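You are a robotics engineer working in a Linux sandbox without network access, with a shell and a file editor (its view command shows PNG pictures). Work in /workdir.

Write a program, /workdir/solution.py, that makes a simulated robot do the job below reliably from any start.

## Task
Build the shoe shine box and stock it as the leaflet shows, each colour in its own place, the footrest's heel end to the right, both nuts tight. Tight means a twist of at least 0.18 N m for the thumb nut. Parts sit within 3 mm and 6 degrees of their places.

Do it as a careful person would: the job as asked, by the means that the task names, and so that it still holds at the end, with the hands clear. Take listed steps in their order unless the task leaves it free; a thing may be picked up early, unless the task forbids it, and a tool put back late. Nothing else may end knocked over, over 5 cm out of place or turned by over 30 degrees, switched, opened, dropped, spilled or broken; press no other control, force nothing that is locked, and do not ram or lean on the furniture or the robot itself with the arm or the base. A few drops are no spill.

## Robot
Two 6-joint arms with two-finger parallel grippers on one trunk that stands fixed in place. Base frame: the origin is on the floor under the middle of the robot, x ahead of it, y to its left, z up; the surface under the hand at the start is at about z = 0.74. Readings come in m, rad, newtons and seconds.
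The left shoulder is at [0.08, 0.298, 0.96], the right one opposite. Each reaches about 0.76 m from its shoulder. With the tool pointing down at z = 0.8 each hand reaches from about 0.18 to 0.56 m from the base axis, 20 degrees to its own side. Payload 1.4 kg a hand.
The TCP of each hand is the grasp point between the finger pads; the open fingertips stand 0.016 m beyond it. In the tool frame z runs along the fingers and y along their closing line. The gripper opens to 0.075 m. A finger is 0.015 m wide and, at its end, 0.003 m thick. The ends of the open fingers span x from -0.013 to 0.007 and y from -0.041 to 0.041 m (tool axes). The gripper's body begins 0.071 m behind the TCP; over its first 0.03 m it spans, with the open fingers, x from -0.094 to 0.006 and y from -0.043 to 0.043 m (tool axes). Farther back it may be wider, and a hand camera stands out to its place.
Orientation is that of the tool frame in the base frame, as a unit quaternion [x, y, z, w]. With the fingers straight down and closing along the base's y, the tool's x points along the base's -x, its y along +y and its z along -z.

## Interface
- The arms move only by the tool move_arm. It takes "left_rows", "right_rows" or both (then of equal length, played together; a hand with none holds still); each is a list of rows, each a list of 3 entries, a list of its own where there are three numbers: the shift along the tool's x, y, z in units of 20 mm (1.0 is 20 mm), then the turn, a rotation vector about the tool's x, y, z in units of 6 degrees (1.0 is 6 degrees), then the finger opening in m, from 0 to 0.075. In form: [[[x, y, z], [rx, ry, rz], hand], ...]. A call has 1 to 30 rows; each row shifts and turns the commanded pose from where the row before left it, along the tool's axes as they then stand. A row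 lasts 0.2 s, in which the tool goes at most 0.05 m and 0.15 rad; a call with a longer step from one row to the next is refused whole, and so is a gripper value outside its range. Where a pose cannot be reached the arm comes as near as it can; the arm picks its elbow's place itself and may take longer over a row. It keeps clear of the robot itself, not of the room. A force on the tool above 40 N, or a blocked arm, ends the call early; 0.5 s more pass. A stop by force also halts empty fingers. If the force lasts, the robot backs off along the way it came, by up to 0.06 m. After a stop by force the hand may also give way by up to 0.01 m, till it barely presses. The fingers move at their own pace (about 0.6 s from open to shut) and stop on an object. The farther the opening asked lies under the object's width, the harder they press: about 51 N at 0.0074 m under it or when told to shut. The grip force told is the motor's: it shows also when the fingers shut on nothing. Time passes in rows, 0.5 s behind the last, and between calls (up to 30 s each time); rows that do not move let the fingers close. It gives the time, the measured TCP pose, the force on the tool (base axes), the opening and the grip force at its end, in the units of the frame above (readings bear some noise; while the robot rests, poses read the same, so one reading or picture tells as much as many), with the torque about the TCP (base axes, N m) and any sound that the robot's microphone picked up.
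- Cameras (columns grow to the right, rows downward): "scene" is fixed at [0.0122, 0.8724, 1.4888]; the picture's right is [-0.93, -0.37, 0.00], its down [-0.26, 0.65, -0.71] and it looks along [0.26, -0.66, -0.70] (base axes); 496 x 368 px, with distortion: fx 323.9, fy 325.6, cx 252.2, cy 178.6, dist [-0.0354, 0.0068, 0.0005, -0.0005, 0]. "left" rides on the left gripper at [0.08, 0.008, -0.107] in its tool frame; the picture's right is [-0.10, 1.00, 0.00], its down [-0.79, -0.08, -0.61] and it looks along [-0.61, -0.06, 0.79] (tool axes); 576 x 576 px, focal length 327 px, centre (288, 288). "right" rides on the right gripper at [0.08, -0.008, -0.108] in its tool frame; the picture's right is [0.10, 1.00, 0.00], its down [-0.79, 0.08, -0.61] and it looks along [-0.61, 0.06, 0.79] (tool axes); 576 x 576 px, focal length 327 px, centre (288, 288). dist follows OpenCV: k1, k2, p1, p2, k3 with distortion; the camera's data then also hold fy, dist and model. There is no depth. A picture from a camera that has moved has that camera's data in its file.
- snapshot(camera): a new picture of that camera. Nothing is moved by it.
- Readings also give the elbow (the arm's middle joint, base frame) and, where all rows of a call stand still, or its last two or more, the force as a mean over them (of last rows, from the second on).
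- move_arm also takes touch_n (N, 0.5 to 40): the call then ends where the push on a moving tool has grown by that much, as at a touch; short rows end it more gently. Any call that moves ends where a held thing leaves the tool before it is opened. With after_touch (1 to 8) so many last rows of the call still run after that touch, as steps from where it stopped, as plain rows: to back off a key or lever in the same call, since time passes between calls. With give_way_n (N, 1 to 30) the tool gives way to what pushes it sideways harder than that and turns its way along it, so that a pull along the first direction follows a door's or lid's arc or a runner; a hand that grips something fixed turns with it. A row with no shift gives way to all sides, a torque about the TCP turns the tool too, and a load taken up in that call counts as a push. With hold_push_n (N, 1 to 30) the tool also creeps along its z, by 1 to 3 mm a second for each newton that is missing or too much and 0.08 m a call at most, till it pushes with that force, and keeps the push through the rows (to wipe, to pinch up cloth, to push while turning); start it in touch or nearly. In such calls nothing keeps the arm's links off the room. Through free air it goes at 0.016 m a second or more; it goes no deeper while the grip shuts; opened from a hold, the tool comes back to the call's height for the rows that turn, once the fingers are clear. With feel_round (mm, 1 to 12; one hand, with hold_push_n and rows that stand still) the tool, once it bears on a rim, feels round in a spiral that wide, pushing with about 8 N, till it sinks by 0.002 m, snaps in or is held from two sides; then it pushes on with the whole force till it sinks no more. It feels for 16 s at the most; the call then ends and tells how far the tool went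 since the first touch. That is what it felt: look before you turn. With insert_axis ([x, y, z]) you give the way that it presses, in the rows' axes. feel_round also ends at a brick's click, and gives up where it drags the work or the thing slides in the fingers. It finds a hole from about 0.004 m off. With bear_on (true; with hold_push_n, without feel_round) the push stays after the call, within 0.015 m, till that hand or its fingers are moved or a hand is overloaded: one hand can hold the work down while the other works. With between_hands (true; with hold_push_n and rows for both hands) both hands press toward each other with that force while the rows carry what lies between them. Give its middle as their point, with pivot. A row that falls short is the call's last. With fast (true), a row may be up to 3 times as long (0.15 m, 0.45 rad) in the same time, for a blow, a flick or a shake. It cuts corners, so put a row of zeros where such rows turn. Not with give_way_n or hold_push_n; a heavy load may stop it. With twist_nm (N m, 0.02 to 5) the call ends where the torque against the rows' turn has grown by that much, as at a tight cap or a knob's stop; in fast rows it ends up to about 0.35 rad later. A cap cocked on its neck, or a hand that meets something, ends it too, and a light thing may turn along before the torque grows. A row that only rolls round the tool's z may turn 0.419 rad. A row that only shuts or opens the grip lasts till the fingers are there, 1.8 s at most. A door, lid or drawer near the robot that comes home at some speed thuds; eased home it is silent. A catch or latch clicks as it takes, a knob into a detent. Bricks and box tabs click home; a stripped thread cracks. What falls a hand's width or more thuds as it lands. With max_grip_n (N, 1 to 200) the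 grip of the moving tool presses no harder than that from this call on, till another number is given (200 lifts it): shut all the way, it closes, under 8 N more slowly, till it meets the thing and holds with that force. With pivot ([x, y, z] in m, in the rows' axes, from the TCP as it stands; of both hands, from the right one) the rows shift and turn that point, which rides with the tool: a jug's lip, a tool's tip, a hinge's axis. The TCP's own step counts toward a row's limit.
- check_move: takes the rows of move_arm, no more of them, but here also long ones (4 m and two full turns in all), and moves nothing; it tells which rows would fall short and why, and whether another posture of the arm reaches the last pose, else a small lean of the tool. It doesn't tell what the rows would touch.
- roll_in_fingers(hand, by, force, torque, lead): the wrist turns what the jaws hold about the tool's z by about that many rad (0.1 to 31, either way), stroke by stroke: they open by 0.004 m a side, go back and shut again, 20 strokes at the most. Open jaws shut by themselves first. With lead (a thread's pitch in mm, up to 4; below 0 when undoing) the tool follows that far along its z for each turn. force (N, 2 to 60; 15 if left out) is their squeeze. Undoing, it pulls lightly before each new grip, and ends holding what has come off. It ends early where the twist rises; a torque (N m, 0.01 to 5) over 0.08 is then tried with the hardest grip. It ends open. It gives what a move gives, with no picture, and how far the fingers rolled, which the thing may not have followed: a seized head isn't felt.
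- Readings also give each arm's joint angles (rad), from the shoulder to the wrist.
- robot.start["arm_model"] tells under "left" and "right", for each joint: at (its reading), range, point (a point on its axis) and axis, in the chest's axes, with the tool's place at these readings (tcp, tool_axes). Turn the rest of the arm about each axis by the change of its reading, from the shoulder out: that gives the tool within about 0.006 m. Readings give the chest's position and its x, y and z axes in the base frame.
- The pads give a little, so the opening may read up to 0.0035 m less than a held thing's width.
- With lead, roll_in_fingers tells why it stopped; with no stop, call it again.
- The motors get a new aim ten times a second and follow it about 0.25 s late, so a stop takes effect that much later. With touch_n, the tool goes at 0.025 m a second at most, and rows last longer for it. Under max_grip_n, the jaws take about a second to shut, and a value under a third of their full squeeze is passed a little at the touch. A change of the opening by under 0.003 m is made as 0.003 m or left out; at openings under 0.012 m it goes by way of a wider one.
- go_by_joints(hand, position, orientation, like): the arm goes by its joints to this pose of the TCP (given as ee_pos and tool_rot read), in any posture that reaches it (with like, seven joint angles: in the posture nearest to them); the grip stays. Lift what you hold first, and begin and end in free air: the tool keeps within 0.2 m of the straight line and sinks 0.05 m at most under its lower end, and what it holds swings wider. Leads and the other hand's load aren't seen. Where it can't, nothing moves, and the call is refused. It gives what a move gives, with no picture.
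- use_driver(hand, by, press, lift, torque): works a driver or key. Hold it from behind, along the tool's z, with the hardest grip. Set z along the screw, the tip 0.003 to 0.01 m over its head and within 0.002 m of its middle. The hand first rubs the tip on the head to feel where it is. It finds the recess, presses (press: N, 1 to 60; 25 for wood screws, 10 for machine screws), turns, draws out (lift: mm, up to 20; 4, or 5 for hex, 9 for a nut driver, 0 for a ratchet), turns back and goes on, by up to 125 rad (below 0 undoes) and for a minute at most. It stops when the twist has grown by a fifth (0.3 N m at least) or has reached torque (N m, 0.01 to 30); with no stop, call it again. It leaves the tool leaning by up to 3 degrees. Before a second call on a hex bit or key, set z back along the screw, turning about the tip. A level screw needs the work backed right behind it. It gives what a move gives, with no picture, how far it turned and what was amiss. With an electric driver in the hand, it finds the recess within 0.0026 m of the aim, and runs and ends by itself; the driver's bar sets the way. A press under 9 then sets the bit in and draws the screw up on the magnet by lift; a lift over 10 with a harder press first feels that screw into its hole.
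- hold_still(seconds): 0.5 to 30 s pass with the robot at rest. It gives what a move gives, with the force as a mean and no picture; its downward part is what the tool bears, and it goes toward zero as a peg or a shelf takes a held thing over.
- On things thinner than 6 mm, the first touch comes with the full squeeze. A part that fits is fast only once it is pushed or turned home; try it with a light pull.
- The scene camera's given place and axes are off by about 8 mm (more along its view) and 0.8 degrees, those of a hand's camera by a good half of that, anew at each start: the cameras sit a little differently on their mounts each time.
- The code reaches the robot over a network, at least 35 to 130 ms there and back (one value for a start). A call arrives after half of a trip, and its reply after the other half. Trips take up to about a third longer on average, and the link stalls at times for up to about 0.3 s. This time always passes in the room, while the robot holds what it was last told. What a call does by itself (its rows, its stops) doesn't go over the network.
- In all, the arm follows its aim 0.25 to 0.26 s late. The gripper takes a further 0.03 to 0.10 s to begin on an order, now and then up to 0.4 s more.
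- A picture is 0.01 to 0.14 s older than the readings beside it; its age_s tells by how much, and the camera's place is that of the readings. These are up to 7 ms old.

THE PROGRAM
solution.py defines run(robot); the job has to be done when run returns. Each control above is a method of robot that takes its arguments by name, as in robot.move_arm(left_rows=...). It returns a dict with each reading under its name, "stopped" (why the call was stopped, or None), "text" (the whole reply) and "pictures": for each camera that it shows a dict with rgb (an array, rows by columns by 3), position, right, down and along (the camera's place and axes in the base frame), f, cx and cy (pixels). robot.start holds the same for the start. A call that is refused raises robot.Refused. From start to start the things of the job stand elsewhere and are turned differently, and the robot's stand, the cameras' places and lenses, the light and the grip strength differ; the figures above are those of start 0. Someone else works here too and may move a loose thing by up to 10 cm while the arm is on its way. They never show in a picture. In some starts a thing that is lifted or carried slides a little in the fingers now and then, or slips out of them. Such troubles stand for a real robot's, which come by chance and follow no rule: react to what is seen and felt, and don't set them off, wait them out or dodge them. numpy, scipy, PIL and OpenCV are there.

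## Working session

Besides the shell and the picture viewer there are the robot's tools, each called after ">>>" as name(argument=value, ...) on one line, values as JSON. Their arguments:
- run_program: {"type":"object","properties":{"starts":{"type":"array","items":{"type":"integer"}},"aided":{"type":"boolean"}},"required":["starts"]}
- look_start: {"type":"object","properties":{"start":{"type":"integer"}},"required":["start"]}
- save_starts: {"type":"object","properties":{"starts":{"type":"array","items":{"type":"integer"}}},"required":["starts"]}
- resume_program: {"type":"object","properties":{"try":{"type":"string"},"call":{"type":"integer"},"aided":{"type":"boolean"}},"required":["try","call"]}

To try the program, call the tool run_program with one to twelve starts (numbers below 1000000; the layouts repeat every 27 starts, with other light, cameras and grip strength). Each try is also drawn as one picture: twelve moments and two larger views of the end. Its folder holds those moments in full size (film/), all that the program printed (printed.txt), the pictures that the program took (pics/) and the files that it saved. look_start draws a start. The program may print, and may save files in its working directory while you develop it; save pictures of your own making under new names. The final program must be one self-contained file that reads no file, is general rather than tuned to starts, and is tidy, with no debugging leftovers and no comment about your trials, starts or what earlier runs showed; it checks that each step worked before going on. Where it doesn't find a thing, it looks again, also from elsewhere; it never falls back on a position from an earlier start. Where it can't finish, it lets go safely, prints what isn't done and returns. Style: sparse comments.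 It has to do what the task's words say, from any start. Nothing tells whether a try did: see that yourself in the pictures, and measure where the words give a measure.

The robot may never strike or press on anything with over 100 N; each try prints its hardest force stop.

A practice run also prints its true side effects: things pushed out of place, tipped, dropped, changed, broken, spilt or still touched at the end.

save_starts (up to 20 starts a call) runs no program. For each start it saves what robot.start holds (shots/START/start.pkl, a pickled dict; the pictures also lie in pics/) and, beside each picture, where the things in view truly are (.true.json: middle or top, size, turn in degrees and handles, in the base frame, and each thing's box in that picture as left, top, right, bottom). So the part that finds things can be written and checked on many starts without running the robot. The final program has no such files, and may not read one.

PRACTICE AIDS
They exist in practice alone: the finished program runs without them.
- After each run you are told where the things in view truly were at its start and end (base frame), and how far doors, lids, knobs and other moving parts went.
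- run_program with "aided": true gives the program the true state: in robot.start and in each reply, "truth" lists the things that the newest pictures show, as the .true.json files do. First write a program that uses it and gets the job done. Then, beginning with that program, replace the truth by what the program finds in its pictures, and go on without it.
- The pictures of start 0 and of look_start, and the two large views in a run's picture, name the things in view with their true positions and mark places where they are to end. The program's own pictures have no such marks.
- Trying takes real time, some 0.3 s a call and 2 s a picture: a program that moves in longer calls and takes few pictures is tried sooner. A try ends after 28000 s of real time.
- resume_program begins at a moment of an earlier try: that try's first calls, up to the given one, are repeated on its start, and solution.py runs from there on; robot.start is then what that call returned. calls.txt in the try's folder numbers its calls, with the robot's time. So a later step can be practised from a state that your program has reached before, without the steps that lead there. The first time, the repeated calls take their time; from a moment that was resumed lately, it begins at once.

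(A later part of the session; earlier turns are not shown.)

View /workdir/tmp/a.png

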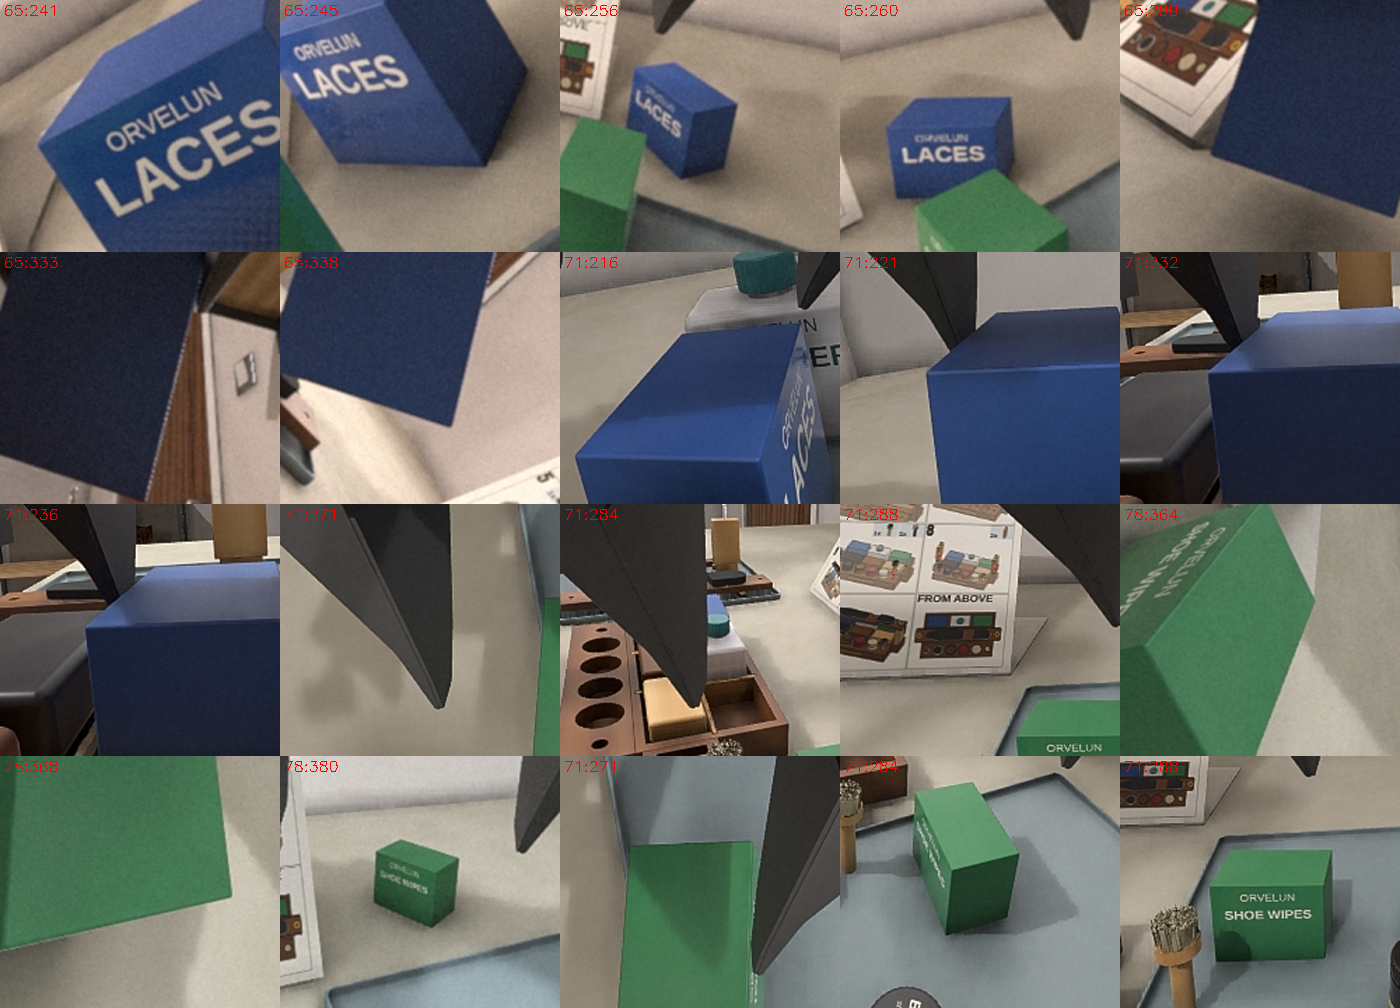

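```bash
cd /workdir && wc -l src/*.py && cat src/a_geom.py src/b_parts.py
```

```text
   266 src/a_geom.py
   240 src/b_parts.py
   152 src/c_arm.py
   363 src/d_vision.py
   139 src/e_motion.py
   427 src/f_world.py
   417 src/g_plan.py
   295 src/h_job.py
   359 src/i_job.py
    11 src/z_run.py
  2669 total
import itertools
import math
from collections import namedtuple
from contextlib import suppress
from functools import cache, cached_property

import cv2
import numpy as np
from scipy.spatial import ConvexHull
from scipy.spatial.transform import Rotation

cv2.setNumThreads(1)

MM = 0.001
DEG = math.pi / 180
EX, EY, EZ = np.eye(3)


# ---------------------------------------------------------------- frames

def unit(v):
    v = np.asarray(v, float)
    return v / np.maximum(np.linalg.norm(v, axis=-1, keepdims=True), 1e-12)


def cross(a, b):
    a, b = np.asarray(a), np.asarray(b)
    return a[..., [1, 2, 0]] * b[..., [2, 0, 1]] - a[..., [2, 0, 1]] * b[..., [1, 2, 0]]


def turn(w):
    return cv2.Rodrigues(np.asarray(w, float))[0]


def turn_of(R):
    w = np.array([R[2, 1] - R[1, 2], R[0, 2] - R[2, 0], R[1, 0] - R[0, 1]]) / 2
    s, c = math.sqrt(w @ w), (R[0, 0] + R[1, 1] + R[2, 2] - 1) / 2
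    if c < -0.9:
        return Rotation.from_matrix(R).as_rotvec()
    return w * (math.atan2(s, c) / s if s > 1e-9 else 1.0)


def frame(p=(0, 0, 0), R=None):
    T = np.eye(4)
    T[:3, 3] = p
    if R is not None:
        T[:3, :3] = R
    return T


def flat(x, y, z, yaw=0.0):
    return frame((x, y, z), turn(EZ * yaw))


def inv(T):
    R = T[:3, :3].T
    return frame(-R @ T[:3, 3], R)


def apply(T, p):
    return np.asarray(p) @ T[:3, :3].T + T[:3, 3]


def carried(T, points):
    return points @ np.swapaxes(T[:, :3, :3], 1, 2) + T[:, None, :3, 3]


def raised(T, height):
    T = np.array(T)
    T[..., 2, 3] += height
    return T


def shifted(T, d):
    return frame(T[:3, 3] + d, T[:3, :3])


def nudged(T, d):
    """T shifted by d[:3] and turned about its own origin by d[3:], in the parent's axes."""
    return frame(T[:3, 3] + d[:3], turn(d[3:]) @ T[:3, :3])


def offset(A, B):
    """The nudge that takes B to A."""
    return np.concatenate([A[:3, 3] - B[:3, 3], turn_of(A[:3, :3] @ B[:3, :3].T)])


def yaw_of(T):
    return math.atan2(T[1, 0], T[0, 0])


def wrap(a, period=2 * math.pi):
    return (a + period / 2) % period - period / 2


def norm(v):
    return float(np.linalg.norm(v))


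def skew(v):
    return np.array([[0, -v[2], v[1]], [v[2], 0, -v[0]], [-v[1], v[0], 0.0]])


def spread_out(points, most, apart):
    """A choice of the points that covers them evenly."""
    chosen, far = [], np.linalg.norm(points - points.mean(0), axis=1) + 9
    while len(chosen) < most and far.max() > apart:
        chosen.append(points[far.argmax()])
        far = np.minimum(far, np.linalg.norm(points - chosen[-1], axis=1))
    return np.array(chosen)


# ---------------------------------------------------------------- shapes

class Shape:
    """Edge samples for tracking and convex solids for occlusion and clearance; built in mm."""

    def __init__(self, paint, step=3.0):
        self.paint, self.step = paint, step
        self.rows, self.hulls, self.paints, self.bores = [], [], [], []

    def _add(self, p, t, n1=EZ, n2=EZ, radius=0.0, weight=1.0):
        row = np.empty((len(p), 14))
        row[:, :3], row[:, 3:6], row[:, 6:9], row[:, 9:12] = p * MM, t, n1, n2
        row[:, 12], row[:, 13] = radius * MM, weight
        self.rows.append(row)

    def line(self, a, b, n1=EZ, n2=EZ, radius=0.0, weight=1.0):
        a, b = np.array(a, float), np.array(b, float)
        n = max(1, int(round(norm(b - a) / self.step - 0.2)))
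        self._add(a + np.outer((np.arange(n) + 0.5) / n, b - a), unit(b - a), n1, n2, radius, weight)

    def path(self, xy, z, weight=1.0):
        for a, b in zip(xy[:-1], xy[1:]):
            self.line((*a, z), (*b, z), weight=weight)

    def rectangle(self, x0, x1, y0, y1, z, weight=1.0):
        self.path([(x0, y0), (x1, y0), (x1, y1), (x0, y1), (x0, y0)], z, weight)

    def ring(self, x, y, z, r, face=1, radius=0.0, weight=1.0):
        n = max(12, 4 * int(round(1.57 * r / self.step)))
        a = (np.arange(n) + 0.5) * 2 * math.pi / n
        out = np.c_[np.cos(a), np.sin(a), 0 * a]
        self._add(out * (r - radius) + (x, y, z - face * radius), cross(EZ, out), out, EZ * face, radius, weight)

    def solid(self, corners):
        self.hulls.append(np.array(corners, float) * MM)
        self.paints.append(self.paint)

    def block(self, x0, x1, y0, y1, z0, z1, radius=0.0, edges=True, weight=1.0):
        span = np.array([sorted((x0, x1)), sorted((y0, y1)), (z0, z1)], float)
        core = span + np.array([0.3, -0.3]) * radius
        self.solid([(x, y, z) for x in core[0] for y in core[1] for z in core[2]])
        span += np.array([1, -1]) * radius
        for k in range(3 if edges else 0):
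            i, j = (k + 1) % 3, (k + 2) % 3
            for si in (0, 1):
                for sj in (0, 1):
                    a = np.zeros(3)
                    a[i], a[j], a[k] = span[i, si], span[j, sj], span[k, 0]
                    b = a.copy()
                    b[k] = span[k, 1]
                    self.line(a, b, np.eye(3)[i] * (2 * si - 1), np.eye(3)[j] * (2 * sj - 1), radius, weight)

    def rod(self, x, y, z0, z1, r, radius=0.0, ends=(1.0, 1.0), weight=1.0):
        a = np.arange(12) * math.pi / 6
        core = r - 0.3 * radius
        self.solid([(x + core * math.cos(b), y + core * math.sin(b), z) for b in a
                    for z in (z0 + 0.3 * radius, z1 - 0.3 * radius)])
        for side in (1, -1) if weight else ():
            self.line((x, y, z0 + radius), (x, y, z1 - radius), np.zeros(3), EZ * side, r, weight)
        for z, face, w in ((z0, -1, ends[0]), (z1, 1, ends[1])):
            if w:
                self.ring(x, y, z, r, face, radius, w)

    def done(self):
        self.edges = np.vstack(self.rows) if self.rows else np.zeros((0, 14))
        faces = []
        for h in self.hulls:
            eq = ConvexHull(h).equations
            faces.append(eq[np.sort(np.unique(eq.round(6) + 0.0, axis=0, return_index=True)[1])])
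        self.planes = np.vstack(faces)
        self.starts = np.cumsum([0] + [len(f) for f in faces[:-1]])
        corners = np.vstack(self.hulls)
        self.lo, self.hi = corners.min(0), corners.max(0)
        self.middle, self.reach = (self.lo + self.hi) / 2, norm(self.hi - self.lo) / 2
        return self

    @cached_property
    def skin(self):
        """Points over the whole surface, for checking clearances."""
        points = []
        for h in self.hulls:
            lo, hi = h.min(0), h.max(0)
            grid = np.array(list(itertools.product(*(np.linspace(a, b, 2 + int((b - a) / 0.013)) for a, b in zip(lo, hi)))))
            points += [h, grid[np.abs(self.distance(grid) + 0.002) < 0.0021]]
        return spread_out(np.vstack(points), 400, 0.005)

    @cached_property
    def probes(self):
        """Points inside the painted solids, and points just beside the shape."""
        inside = []
        for h in (h for h, paint in zip(self.hulls, self.paints) if paint):
            half, middle = np.ptp(h, axis=0) / 2, (h.max(0) + h.min(0)) / 2
            core = middle + (h - middle) * np.maximum(1 - (0.003 + 0.04 * half) / half, 0)
            inside += [core] + [a + (b - a) * k for a, b in zip(core, core[::-1]) for k in (0.25, 0.5)]
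        inside = spread_out(np.vstack(inside), 28, 0.005)
        beside = np.vstack([inside + 0.012 * k * axis for axis in (EX, EY) for k in (1, -1)])
        return inside, spread_out(beside[self.distance(beside) > 0.004], 20, 0.005)

    @cached_property
    def halo(self):
        """Points just outside the shape, on all sides."""
        points = np.vstack([self.probes[0] + 0.012 * axis for axis in np.vstack([np.eye(3), -np.eye(3)])])
        return spread_out(points[self.distance(points) > 0.005], 24, 0.005)

    def outline(self, eye):
        """Edge points, tangents and weights as seen from eye, all in the shape's own frame."""
        e = self.edges
        p, t, n1, n2, r, w = e[:, :3], e[:, 3:6], e[:, 6:9], e[:, 9:12], e[:, 12], e[:, 13].copy()
        if not r.any():
            return p, t, w
        v = eye - p
        v = v - t * (v * t).sum(1)[:, None]
        d = np.maximum(np.linalg.norm(v, axis=1), 1e-6)
        v = v / d[:, None]
        side, mean = cross(t, v), n1 + n2
        is_rod = ~n1.any(1)
        sign = np.where(is_rod, n2[:, 2], np.sign((side * mean).sum(1)))
        s = np.minimum(r / d, 1.0)[:, None]
        out = side * sign[:, None] * np.sqrt(1 - s * s) + v * s
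        f1, f2 = (n1 * v).sum(1) > s[:, 0], (n2 * v).sum(1) > s[:, 0]
        crease = f1 & f2 & ~is_rod & (r > 0)
        out[crease] = unit(mean[crease])
        w[crease] *= np.clip(0.7 * MM / r[crease], 0, 1)
        w[~f1 & ~f2 & ~is_rod & (r > 0)] = 0
        return p + out * r[:, None], t, w

    def entry(self, eye, points, shrink=0.25 * MM):
        """How far along the ray to each point each solid is first met; infinite where it is missed."""
        gap = (self.planes[:, :3] @ eye + self.planes[:, 3] + shrink).astype(np.float32)[:, None]
        rate = (self.planes[:, :3] @ (points - eye).T).astype(np.float32)
        rate[np.abs(rate) < 1e-9] = 1e-9
        at = -gap / rate
        enter = np.maximum(np.maximum.reduceat(np.where(rate < 0, at, 0), self.starts), 0)
        leave = np.minimum.reduceat(np.where(rate > 0, at, 9), self.starts)
        return np.where(enter < leave, enter, np.inf)

    def hides(self, eye, points, shrink=0.25 * MM):
        """Which of the points lie behind this shape, all in its own frame."""
        ray, to = points - eye, self.middle - eye
        k = np.clip(ray @ to / (ray * ray).sum(1), 0, 1)
        hidden = np.linalg.norm(ray * k[:, None] - to, axis=1) < self.reach - shrink
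        if hidden.any():
            hidden[hidden] = self.entry(eye, points[hidden], shrink).min(0) < 1
        return hidden

    def distance(self, points):
        """A lower bound of each point's distance from the shape; below zero inside."""
        d = self.planes[:, :3] @ points.T + self.planes[:, 3:]
        return np.maximum.reduceat(d, self.starts).min(0)

    def buries(self, points):
        """Which points lie well inside the shape, and in none of its (x, y, radius) bores."""
        solid = [np.hypot(*(points[:, :2] / MM - (x, y)).T) > radius for x, y, radius in self.bores]
        return np.all(solid + [self.distance(points) < -2.5 * MM], 0)


# ---------------------------------------------------------------- the kit

TABLE, TRAY = 0.74, 0.744
STUD = 137.8 * MM * EZ


def make_box():
    s = Shape('walnut', 4.0)
    for limits in ((-140, 140, -97, -28, 0, 40), (-140, 140, 88, 97, 0, 40), (-140, 140, -97, 97, 0, 9)):
        s.block(*limits, edges=False)
    for k, y in ((1, 97), (-1, -97)):
        s.line((-140, y, 40), (140, y, 40))
        s.line((-140, y, 0), (140, y, 0), weight=0.2)
        s.block(k * 131.1, k * 140, -97, 97, 0, 40, edges=False)
        s.block(k * 140, k * 166, -30.8, 30.8, 0, 40, edges=False)
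        s.path([(k * x, y) for x, y in ((140, -97), (140, -30.8), (166, -30.8), (166, 30.8), (140, 30.8), (140, 97))], 40)
        s.rectangle(k * 146.9, k * 159.55, -20.35, 20.35, 40)
        s.path([(k * x, y) for x, y in (
            (0, -28), (41.6, -28), (41.6, -32), (47.4, -32), (47.4, -28), (131.1, -28), (131.1, 27.1), (135.1, 27.1),
            (135.1, 32.9), (131.1, 32.9), (131.1, 88), (47.4, 88), (47.4, 92), (41.6, 92), (41.6, 88), (0, 88))], 40)
        s.path([(0, -28), (k * 131.1, -28), (k * 131.1, 88), (0, 88)], 9, 0.2)
        for x, y in ((140, 97), (140, -97), (166, 30.8), (166, -30.8)):
            s.line((k * x, y, 0), (k * x, y, 40), weight=0.7)
        for x, y in ((41.6, -28), (47.4, -28), (41.6, 88), (47.4, 88), (131.1, 27.1), (131.1, 32.9)):
            s.line((k * x, y, 9), (k * x, y, 40), weight=0.5)
        for x, r in ((25, 20.85), (75.1, 20.85), (119.15, 6.6)):
            s.ring(k * x, -63.1, 40, r)
            s.bores.append((k * x, -63.1, r + 3))
        s.bores.append((k * 153.2, 0, 24))
    quarters = ([(x, y) for x in (30, 85, 115, 138) for y in (25, 70, 95)] + [(160, 15)],
                [(x, y) for x in (30, 90, 140) for y in (115, 135)] + [(x, y) for x in (165, 185) for y in (60, 100)] + [(190, 15)])
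    s.probes = [np.array([(i * x, j * y, 22) for x, y in q for i in (1, -1) for j in (1, -1)]) * MM for q in quarters]
    return s.done()


def make_tray(half, holders):
    s = Shape('tray', 8.0)
    s.block(-173, 173, -half, half, 0, 3.7, edges=False)
    for k in (1, -1):
        s.block(-173, 173, k * half, k * (half - 3), 0, 11.8, edges=False)
        s.block(k * 173, k * 170, -half, half, 0, 11.8, edges=False)
        for z, weight in ((11.9, 1), (0, 0.3)):
            s.line((-161, k * half, z), (161, k * half, z), weight=weight)
            s.line((k * 173, 12 - half, z), (k * 173, half - 12, z), weight=weight)
    s.paint, s.step = None, 5.0
    for x, y, length, width, height in holders:
        s.block(x - length / 2, x + length / 2, y - width / 2, y + width / 2, 4, 4 + height, edges=height > 10, weight=0.6)
        s.bores.append((x, y, 25))
    return s.done()


PARTS_HOLDERS = ([(x, y, 23.7, 23.9, 11.7) for x, y in ((-100, 100), (100, 100), (-115, 55), (-35, 55), (35, 55), (115, 55))]
                 + [(x, 5, 53.7, 26, 15.2) for x in (30, 115)] + [(x, -75.3, 10, 70, 9.5) for x in (-110, 110)])
STOCK_HOLDERS = [(-138.5, y, 31.5, 31.5, 23.8) for y in (-50, 50)]


def make_leaflet():
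    s = Shape(None, 12.0)
    up = np.array([math.sin(33 * DEG), 0, math.cos(33 * DEG)])
    corners = [EY * y + up * h for y, h in ((-210, 2), (210, 2), (210, 309), (-210, 309))]
    s.solid(corners + [(190, y, 0) for y in (-210, 210)])
    for a, b in zip(corners, corners[1:] + corners[:1]):
        s.line(a - EX, b - EX)
    for y in range(-202, 203, 101):
        s.line(EY * y + up * 8 - EX, EY * y + up * 276 - EX, weight=0.5)
    for h in (95, 186):
        s.line(EY * -202 + up * h - EX, EY * 202 + up * h - EX, weight=0.5)
    return s.done()


def make_divider(half, notches, notched_top):
    s = Shape('beech')
    t, height, mid = 2.5, 30.5, 15.2
    xs = [-half] + [x + k * 3 for x in notches for k in (-1, 1)] + [half]
    cut, whole = (height, 0) if notched_top else (0, height)
    s.block(-half, half, -t, t, *sorted((mid, whole)), edges=False)
    for a, b in zip(xs[::2], xs[1::2]):
        s.block(a, b, -t, t, 0, height, edges=False)
        for y in (-t, t):
            s.line((a, y, cut), (b, y, cut), weight=0.6)
    for y in (-t, t):
        s.line((-half, y, whole), (half, y, whole), weight=0.6)
        for x in xs:
            s.line((x, y, cut), (x, y, whole if abs(x) == half else mid), weight=1.5)
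        for x in notches:
            s.line((x - 3, y, mid), (x + 3, y, mid))
    for x, z in [(x, cut) for x in xs] + [(half, whole), (-half, whole)]:
        s.line((x, -t, z), (x, t, z), weight=2)
    return s.done()


def make_upright():
    s = Shape('beech')
    s.block(-8, 8, -25, 25, 29.3, 111.3, 1.3)
    s.paint = None
    s.block(-6, 6, -20, 20, 0, 30)
    s.step = 1.5
    s.rod(0, 0, 111, 136.8, 2.95, ends=(0, 0), weight=0.8)
    s.ring(0, 0, STUD[2] / MM, 2, weight=1.3)
    return s.done()


def make_footrest():
    s = Shape('walnut', 4.0)
    s.block(-168, 168, -25, 25, 0, 12)
    s.step = 2.0
    for x in (-153.3, 153.3):
        s.ring(x, 0, 12, 4)
    s.paint, s.step = 'black', 4.0
    arc = np.linspace(-90, 90, 11) * DEG
    heel = [(60.5, -21)] + [(105 + 20.3 * math.cos(a), 21 * math.sin(a)) for a in arc] + [(60.5, 21)]
    half = [(19.9, 13), (17.7, 17.9), (13, 20.2), (-70.3, 24), (-120, 13), (-123.9, 10.7), (-125.3, 6.5)]
    for pad, z in ((heel, 25.7), (half + [(x, -y) for x, y in half[::-1]], 19.8)):
        s.path(pad + pad[:1], z)
        s.path(pad + pad[:1], 12, 0.5)
        s.solid([(x, y, h) for x, y in pad for h in (12, z)])
    return s.done()


def make_nut():
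    s = Shape('brass', 2.0)
    s.rod(0, 0, 0.4, 11.6, 12.85, ends=(0, 0), weight=0.5)
    for z, face, weight in ((0, -1, 0.4), (12, 1, 1)):
        s.ring(0, 0, z, 12.55, face, weight=weight)
        s.ring(0, 0, z, 3.1, face)
    return s.done()


def make_jar():
    s = Shape(None)
    s.rod(0, 0, 0, 31, 19.8, 0.5, ends=(0.6, 0))
    for z in (7.2, 13.8):
        s.ring(0, 0, z, 19.8, -1)
    s.paint = 'own'
    s.rod(0, 0, 31.1, 46, 19.9, 1.2, ends=(0.3, 1))
    return s.done()


def make_dauber():
    s = Shape(None, 2.5)
    s.rod(0, 0, 0, 24, 6, ends=(1, 0))
    s.paint = 'own'
    s.rod(0, 0, 24, 56, 6, ends=(0, 0))
    s.rod(0, 0, 56, 64, 12.1, 0.7, ends=(1, 0))
    s.paint = 'tuft'
    s.rod(0, 0, 64, 78, 11.2, 2, ends=(0, 0.2), weight=0.3)
    return s.done()


def make_brush():
    s = Shape('own')
    s.block(-39, 39, -24, 24, 26, 48, 3.5)
    s.paint = None
    s.block(-35, 35, -20, 20, 0, 27, weight=0.15)
    return s.done()


def make_carton():
    s = Shape('own')
    s.block(-39, 39, -24, 24, 0, 64)
    return s.done()


def make_flask():
    s = Shape('white')
    s.block(-39, 39, -24, 24, 0, 63.5, 4)
    s.paint = 'teal'
    s.rod(0, 0, 63.5, 83, 14.2, 1.5, ends=(0.7, 1))
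    return s.done()


# ---------------------------------------------------------------- the robot's body

# Sections of a finger: z, x of its back edge, y of its inner face and of its outer face.
FINGER = ((15.4, -4.9, -0.5, 2.7), (6, -14.1, 0.05, 4.55), (-6, -24.9, 0.7, 6.4), (-20, -37.5, 1.5, 10.9),
          (-35, -50.4, 2.3, 17.3), (-48, -70.4, 3.0, 22.7), (-57, -93, 3.5, 24.5), (-67, -93, 3.7, 24.5))
FINGER_FRONT, PAD = 5.8, 8 * MM


def finger_rings(gap, side):
    return [np.array([(x, side * (gap * 500 + y), z) for x, y in
                      ((FINGER_FRONT, inner), (FINGER_FRONT, outer), (back, outer), (back, inner))])
            for z, back, inner, outer in FINGER]


@cache
def make_hand(gap_mm):
    s = Shape(None)
    for side in (1, -1):
        rings = finger_rings(gap_mm * MM, side)
        for i, j in ((0, 2), (2, 4), (4, 5), (5, 7)):
            s.solid(np.vstack(rings[i:j + 1]))
        for a, b in zip(rings[:4], rings[1:5]):
            s.line(a[1], b[1])
            s.line(a[3], b[3])
        s.line(rings[0][0], rings[0][1], weight=2)
    s.block(-94, 6, -43, 43, -95, -64, edges=False)
    s.rod(-44, 0, -215, -95, 32, ends=(0, 0), weight=0)
    return s.done()


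@cache
def hand_balls(gap_mm):
    """Balls (x, y, z, radius) that cover a hand with its camera; the fingers' come first."""
    balls, sections = [], np.array(FINGER[::-1])
    for z in (13.8, 10, 5.5, 0, -6, -13, -21, -31, -43, -57):
        back, inner, outer = (np.interp(z, sections[:, 0], sections[:, k]) for k in (1, 2, 3))
        r = (outer - inner) / 2
        for x in np.linspace(back + r, FINGER_FRONT - r, 1 + math.ceil((FINGER_FRONT - back - 2 * r) / (2 + 1.5 * r))):
            balls += [(x, side * (gap_mm / 2 + inner + r), z, r) for side in (1, -1)]
    balls += [(x, y, -80, 16) for x in (-81, -62, -44, -26, -7) for y in (-29, -10, 10, 29)]
    balls += [(-44, 0, z, r) for z, r in ((-115, 34), (-145, 36), (-175, 44))]
    balls += [(x, 0, -115, 12) for x in (0, 20, 40, 60)] + [(86, y, -116, 19) for y in (-7, 7)]
    return np.array(balls) * MM


@cache
def make_stalk():
    s = Shape(None)
    s.block(-20, 80, -12, 12, -122, -108, edges=False)
    s.block(73, 99, -21, 21, -130, -102, edges=False)
    return s.done()


@cache
def make_link(length_mm, radius_mm):
    s = Shape(None)
    s.rod(0, 0, -radius_mm, length_mm + radius_mm, radius_mm, ends=(0, 0), weight=0)
    return s.done()


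@cache
def make_trunk():
    s = Shape(None)
    s.block(-100, 182, -375, 375, 800, 895, edges=False)
    for y in (-300, 300):
        s.rod(60, y, 880, 1000, 62, ends=(0, 0), weight=0)
    return s.done()
```

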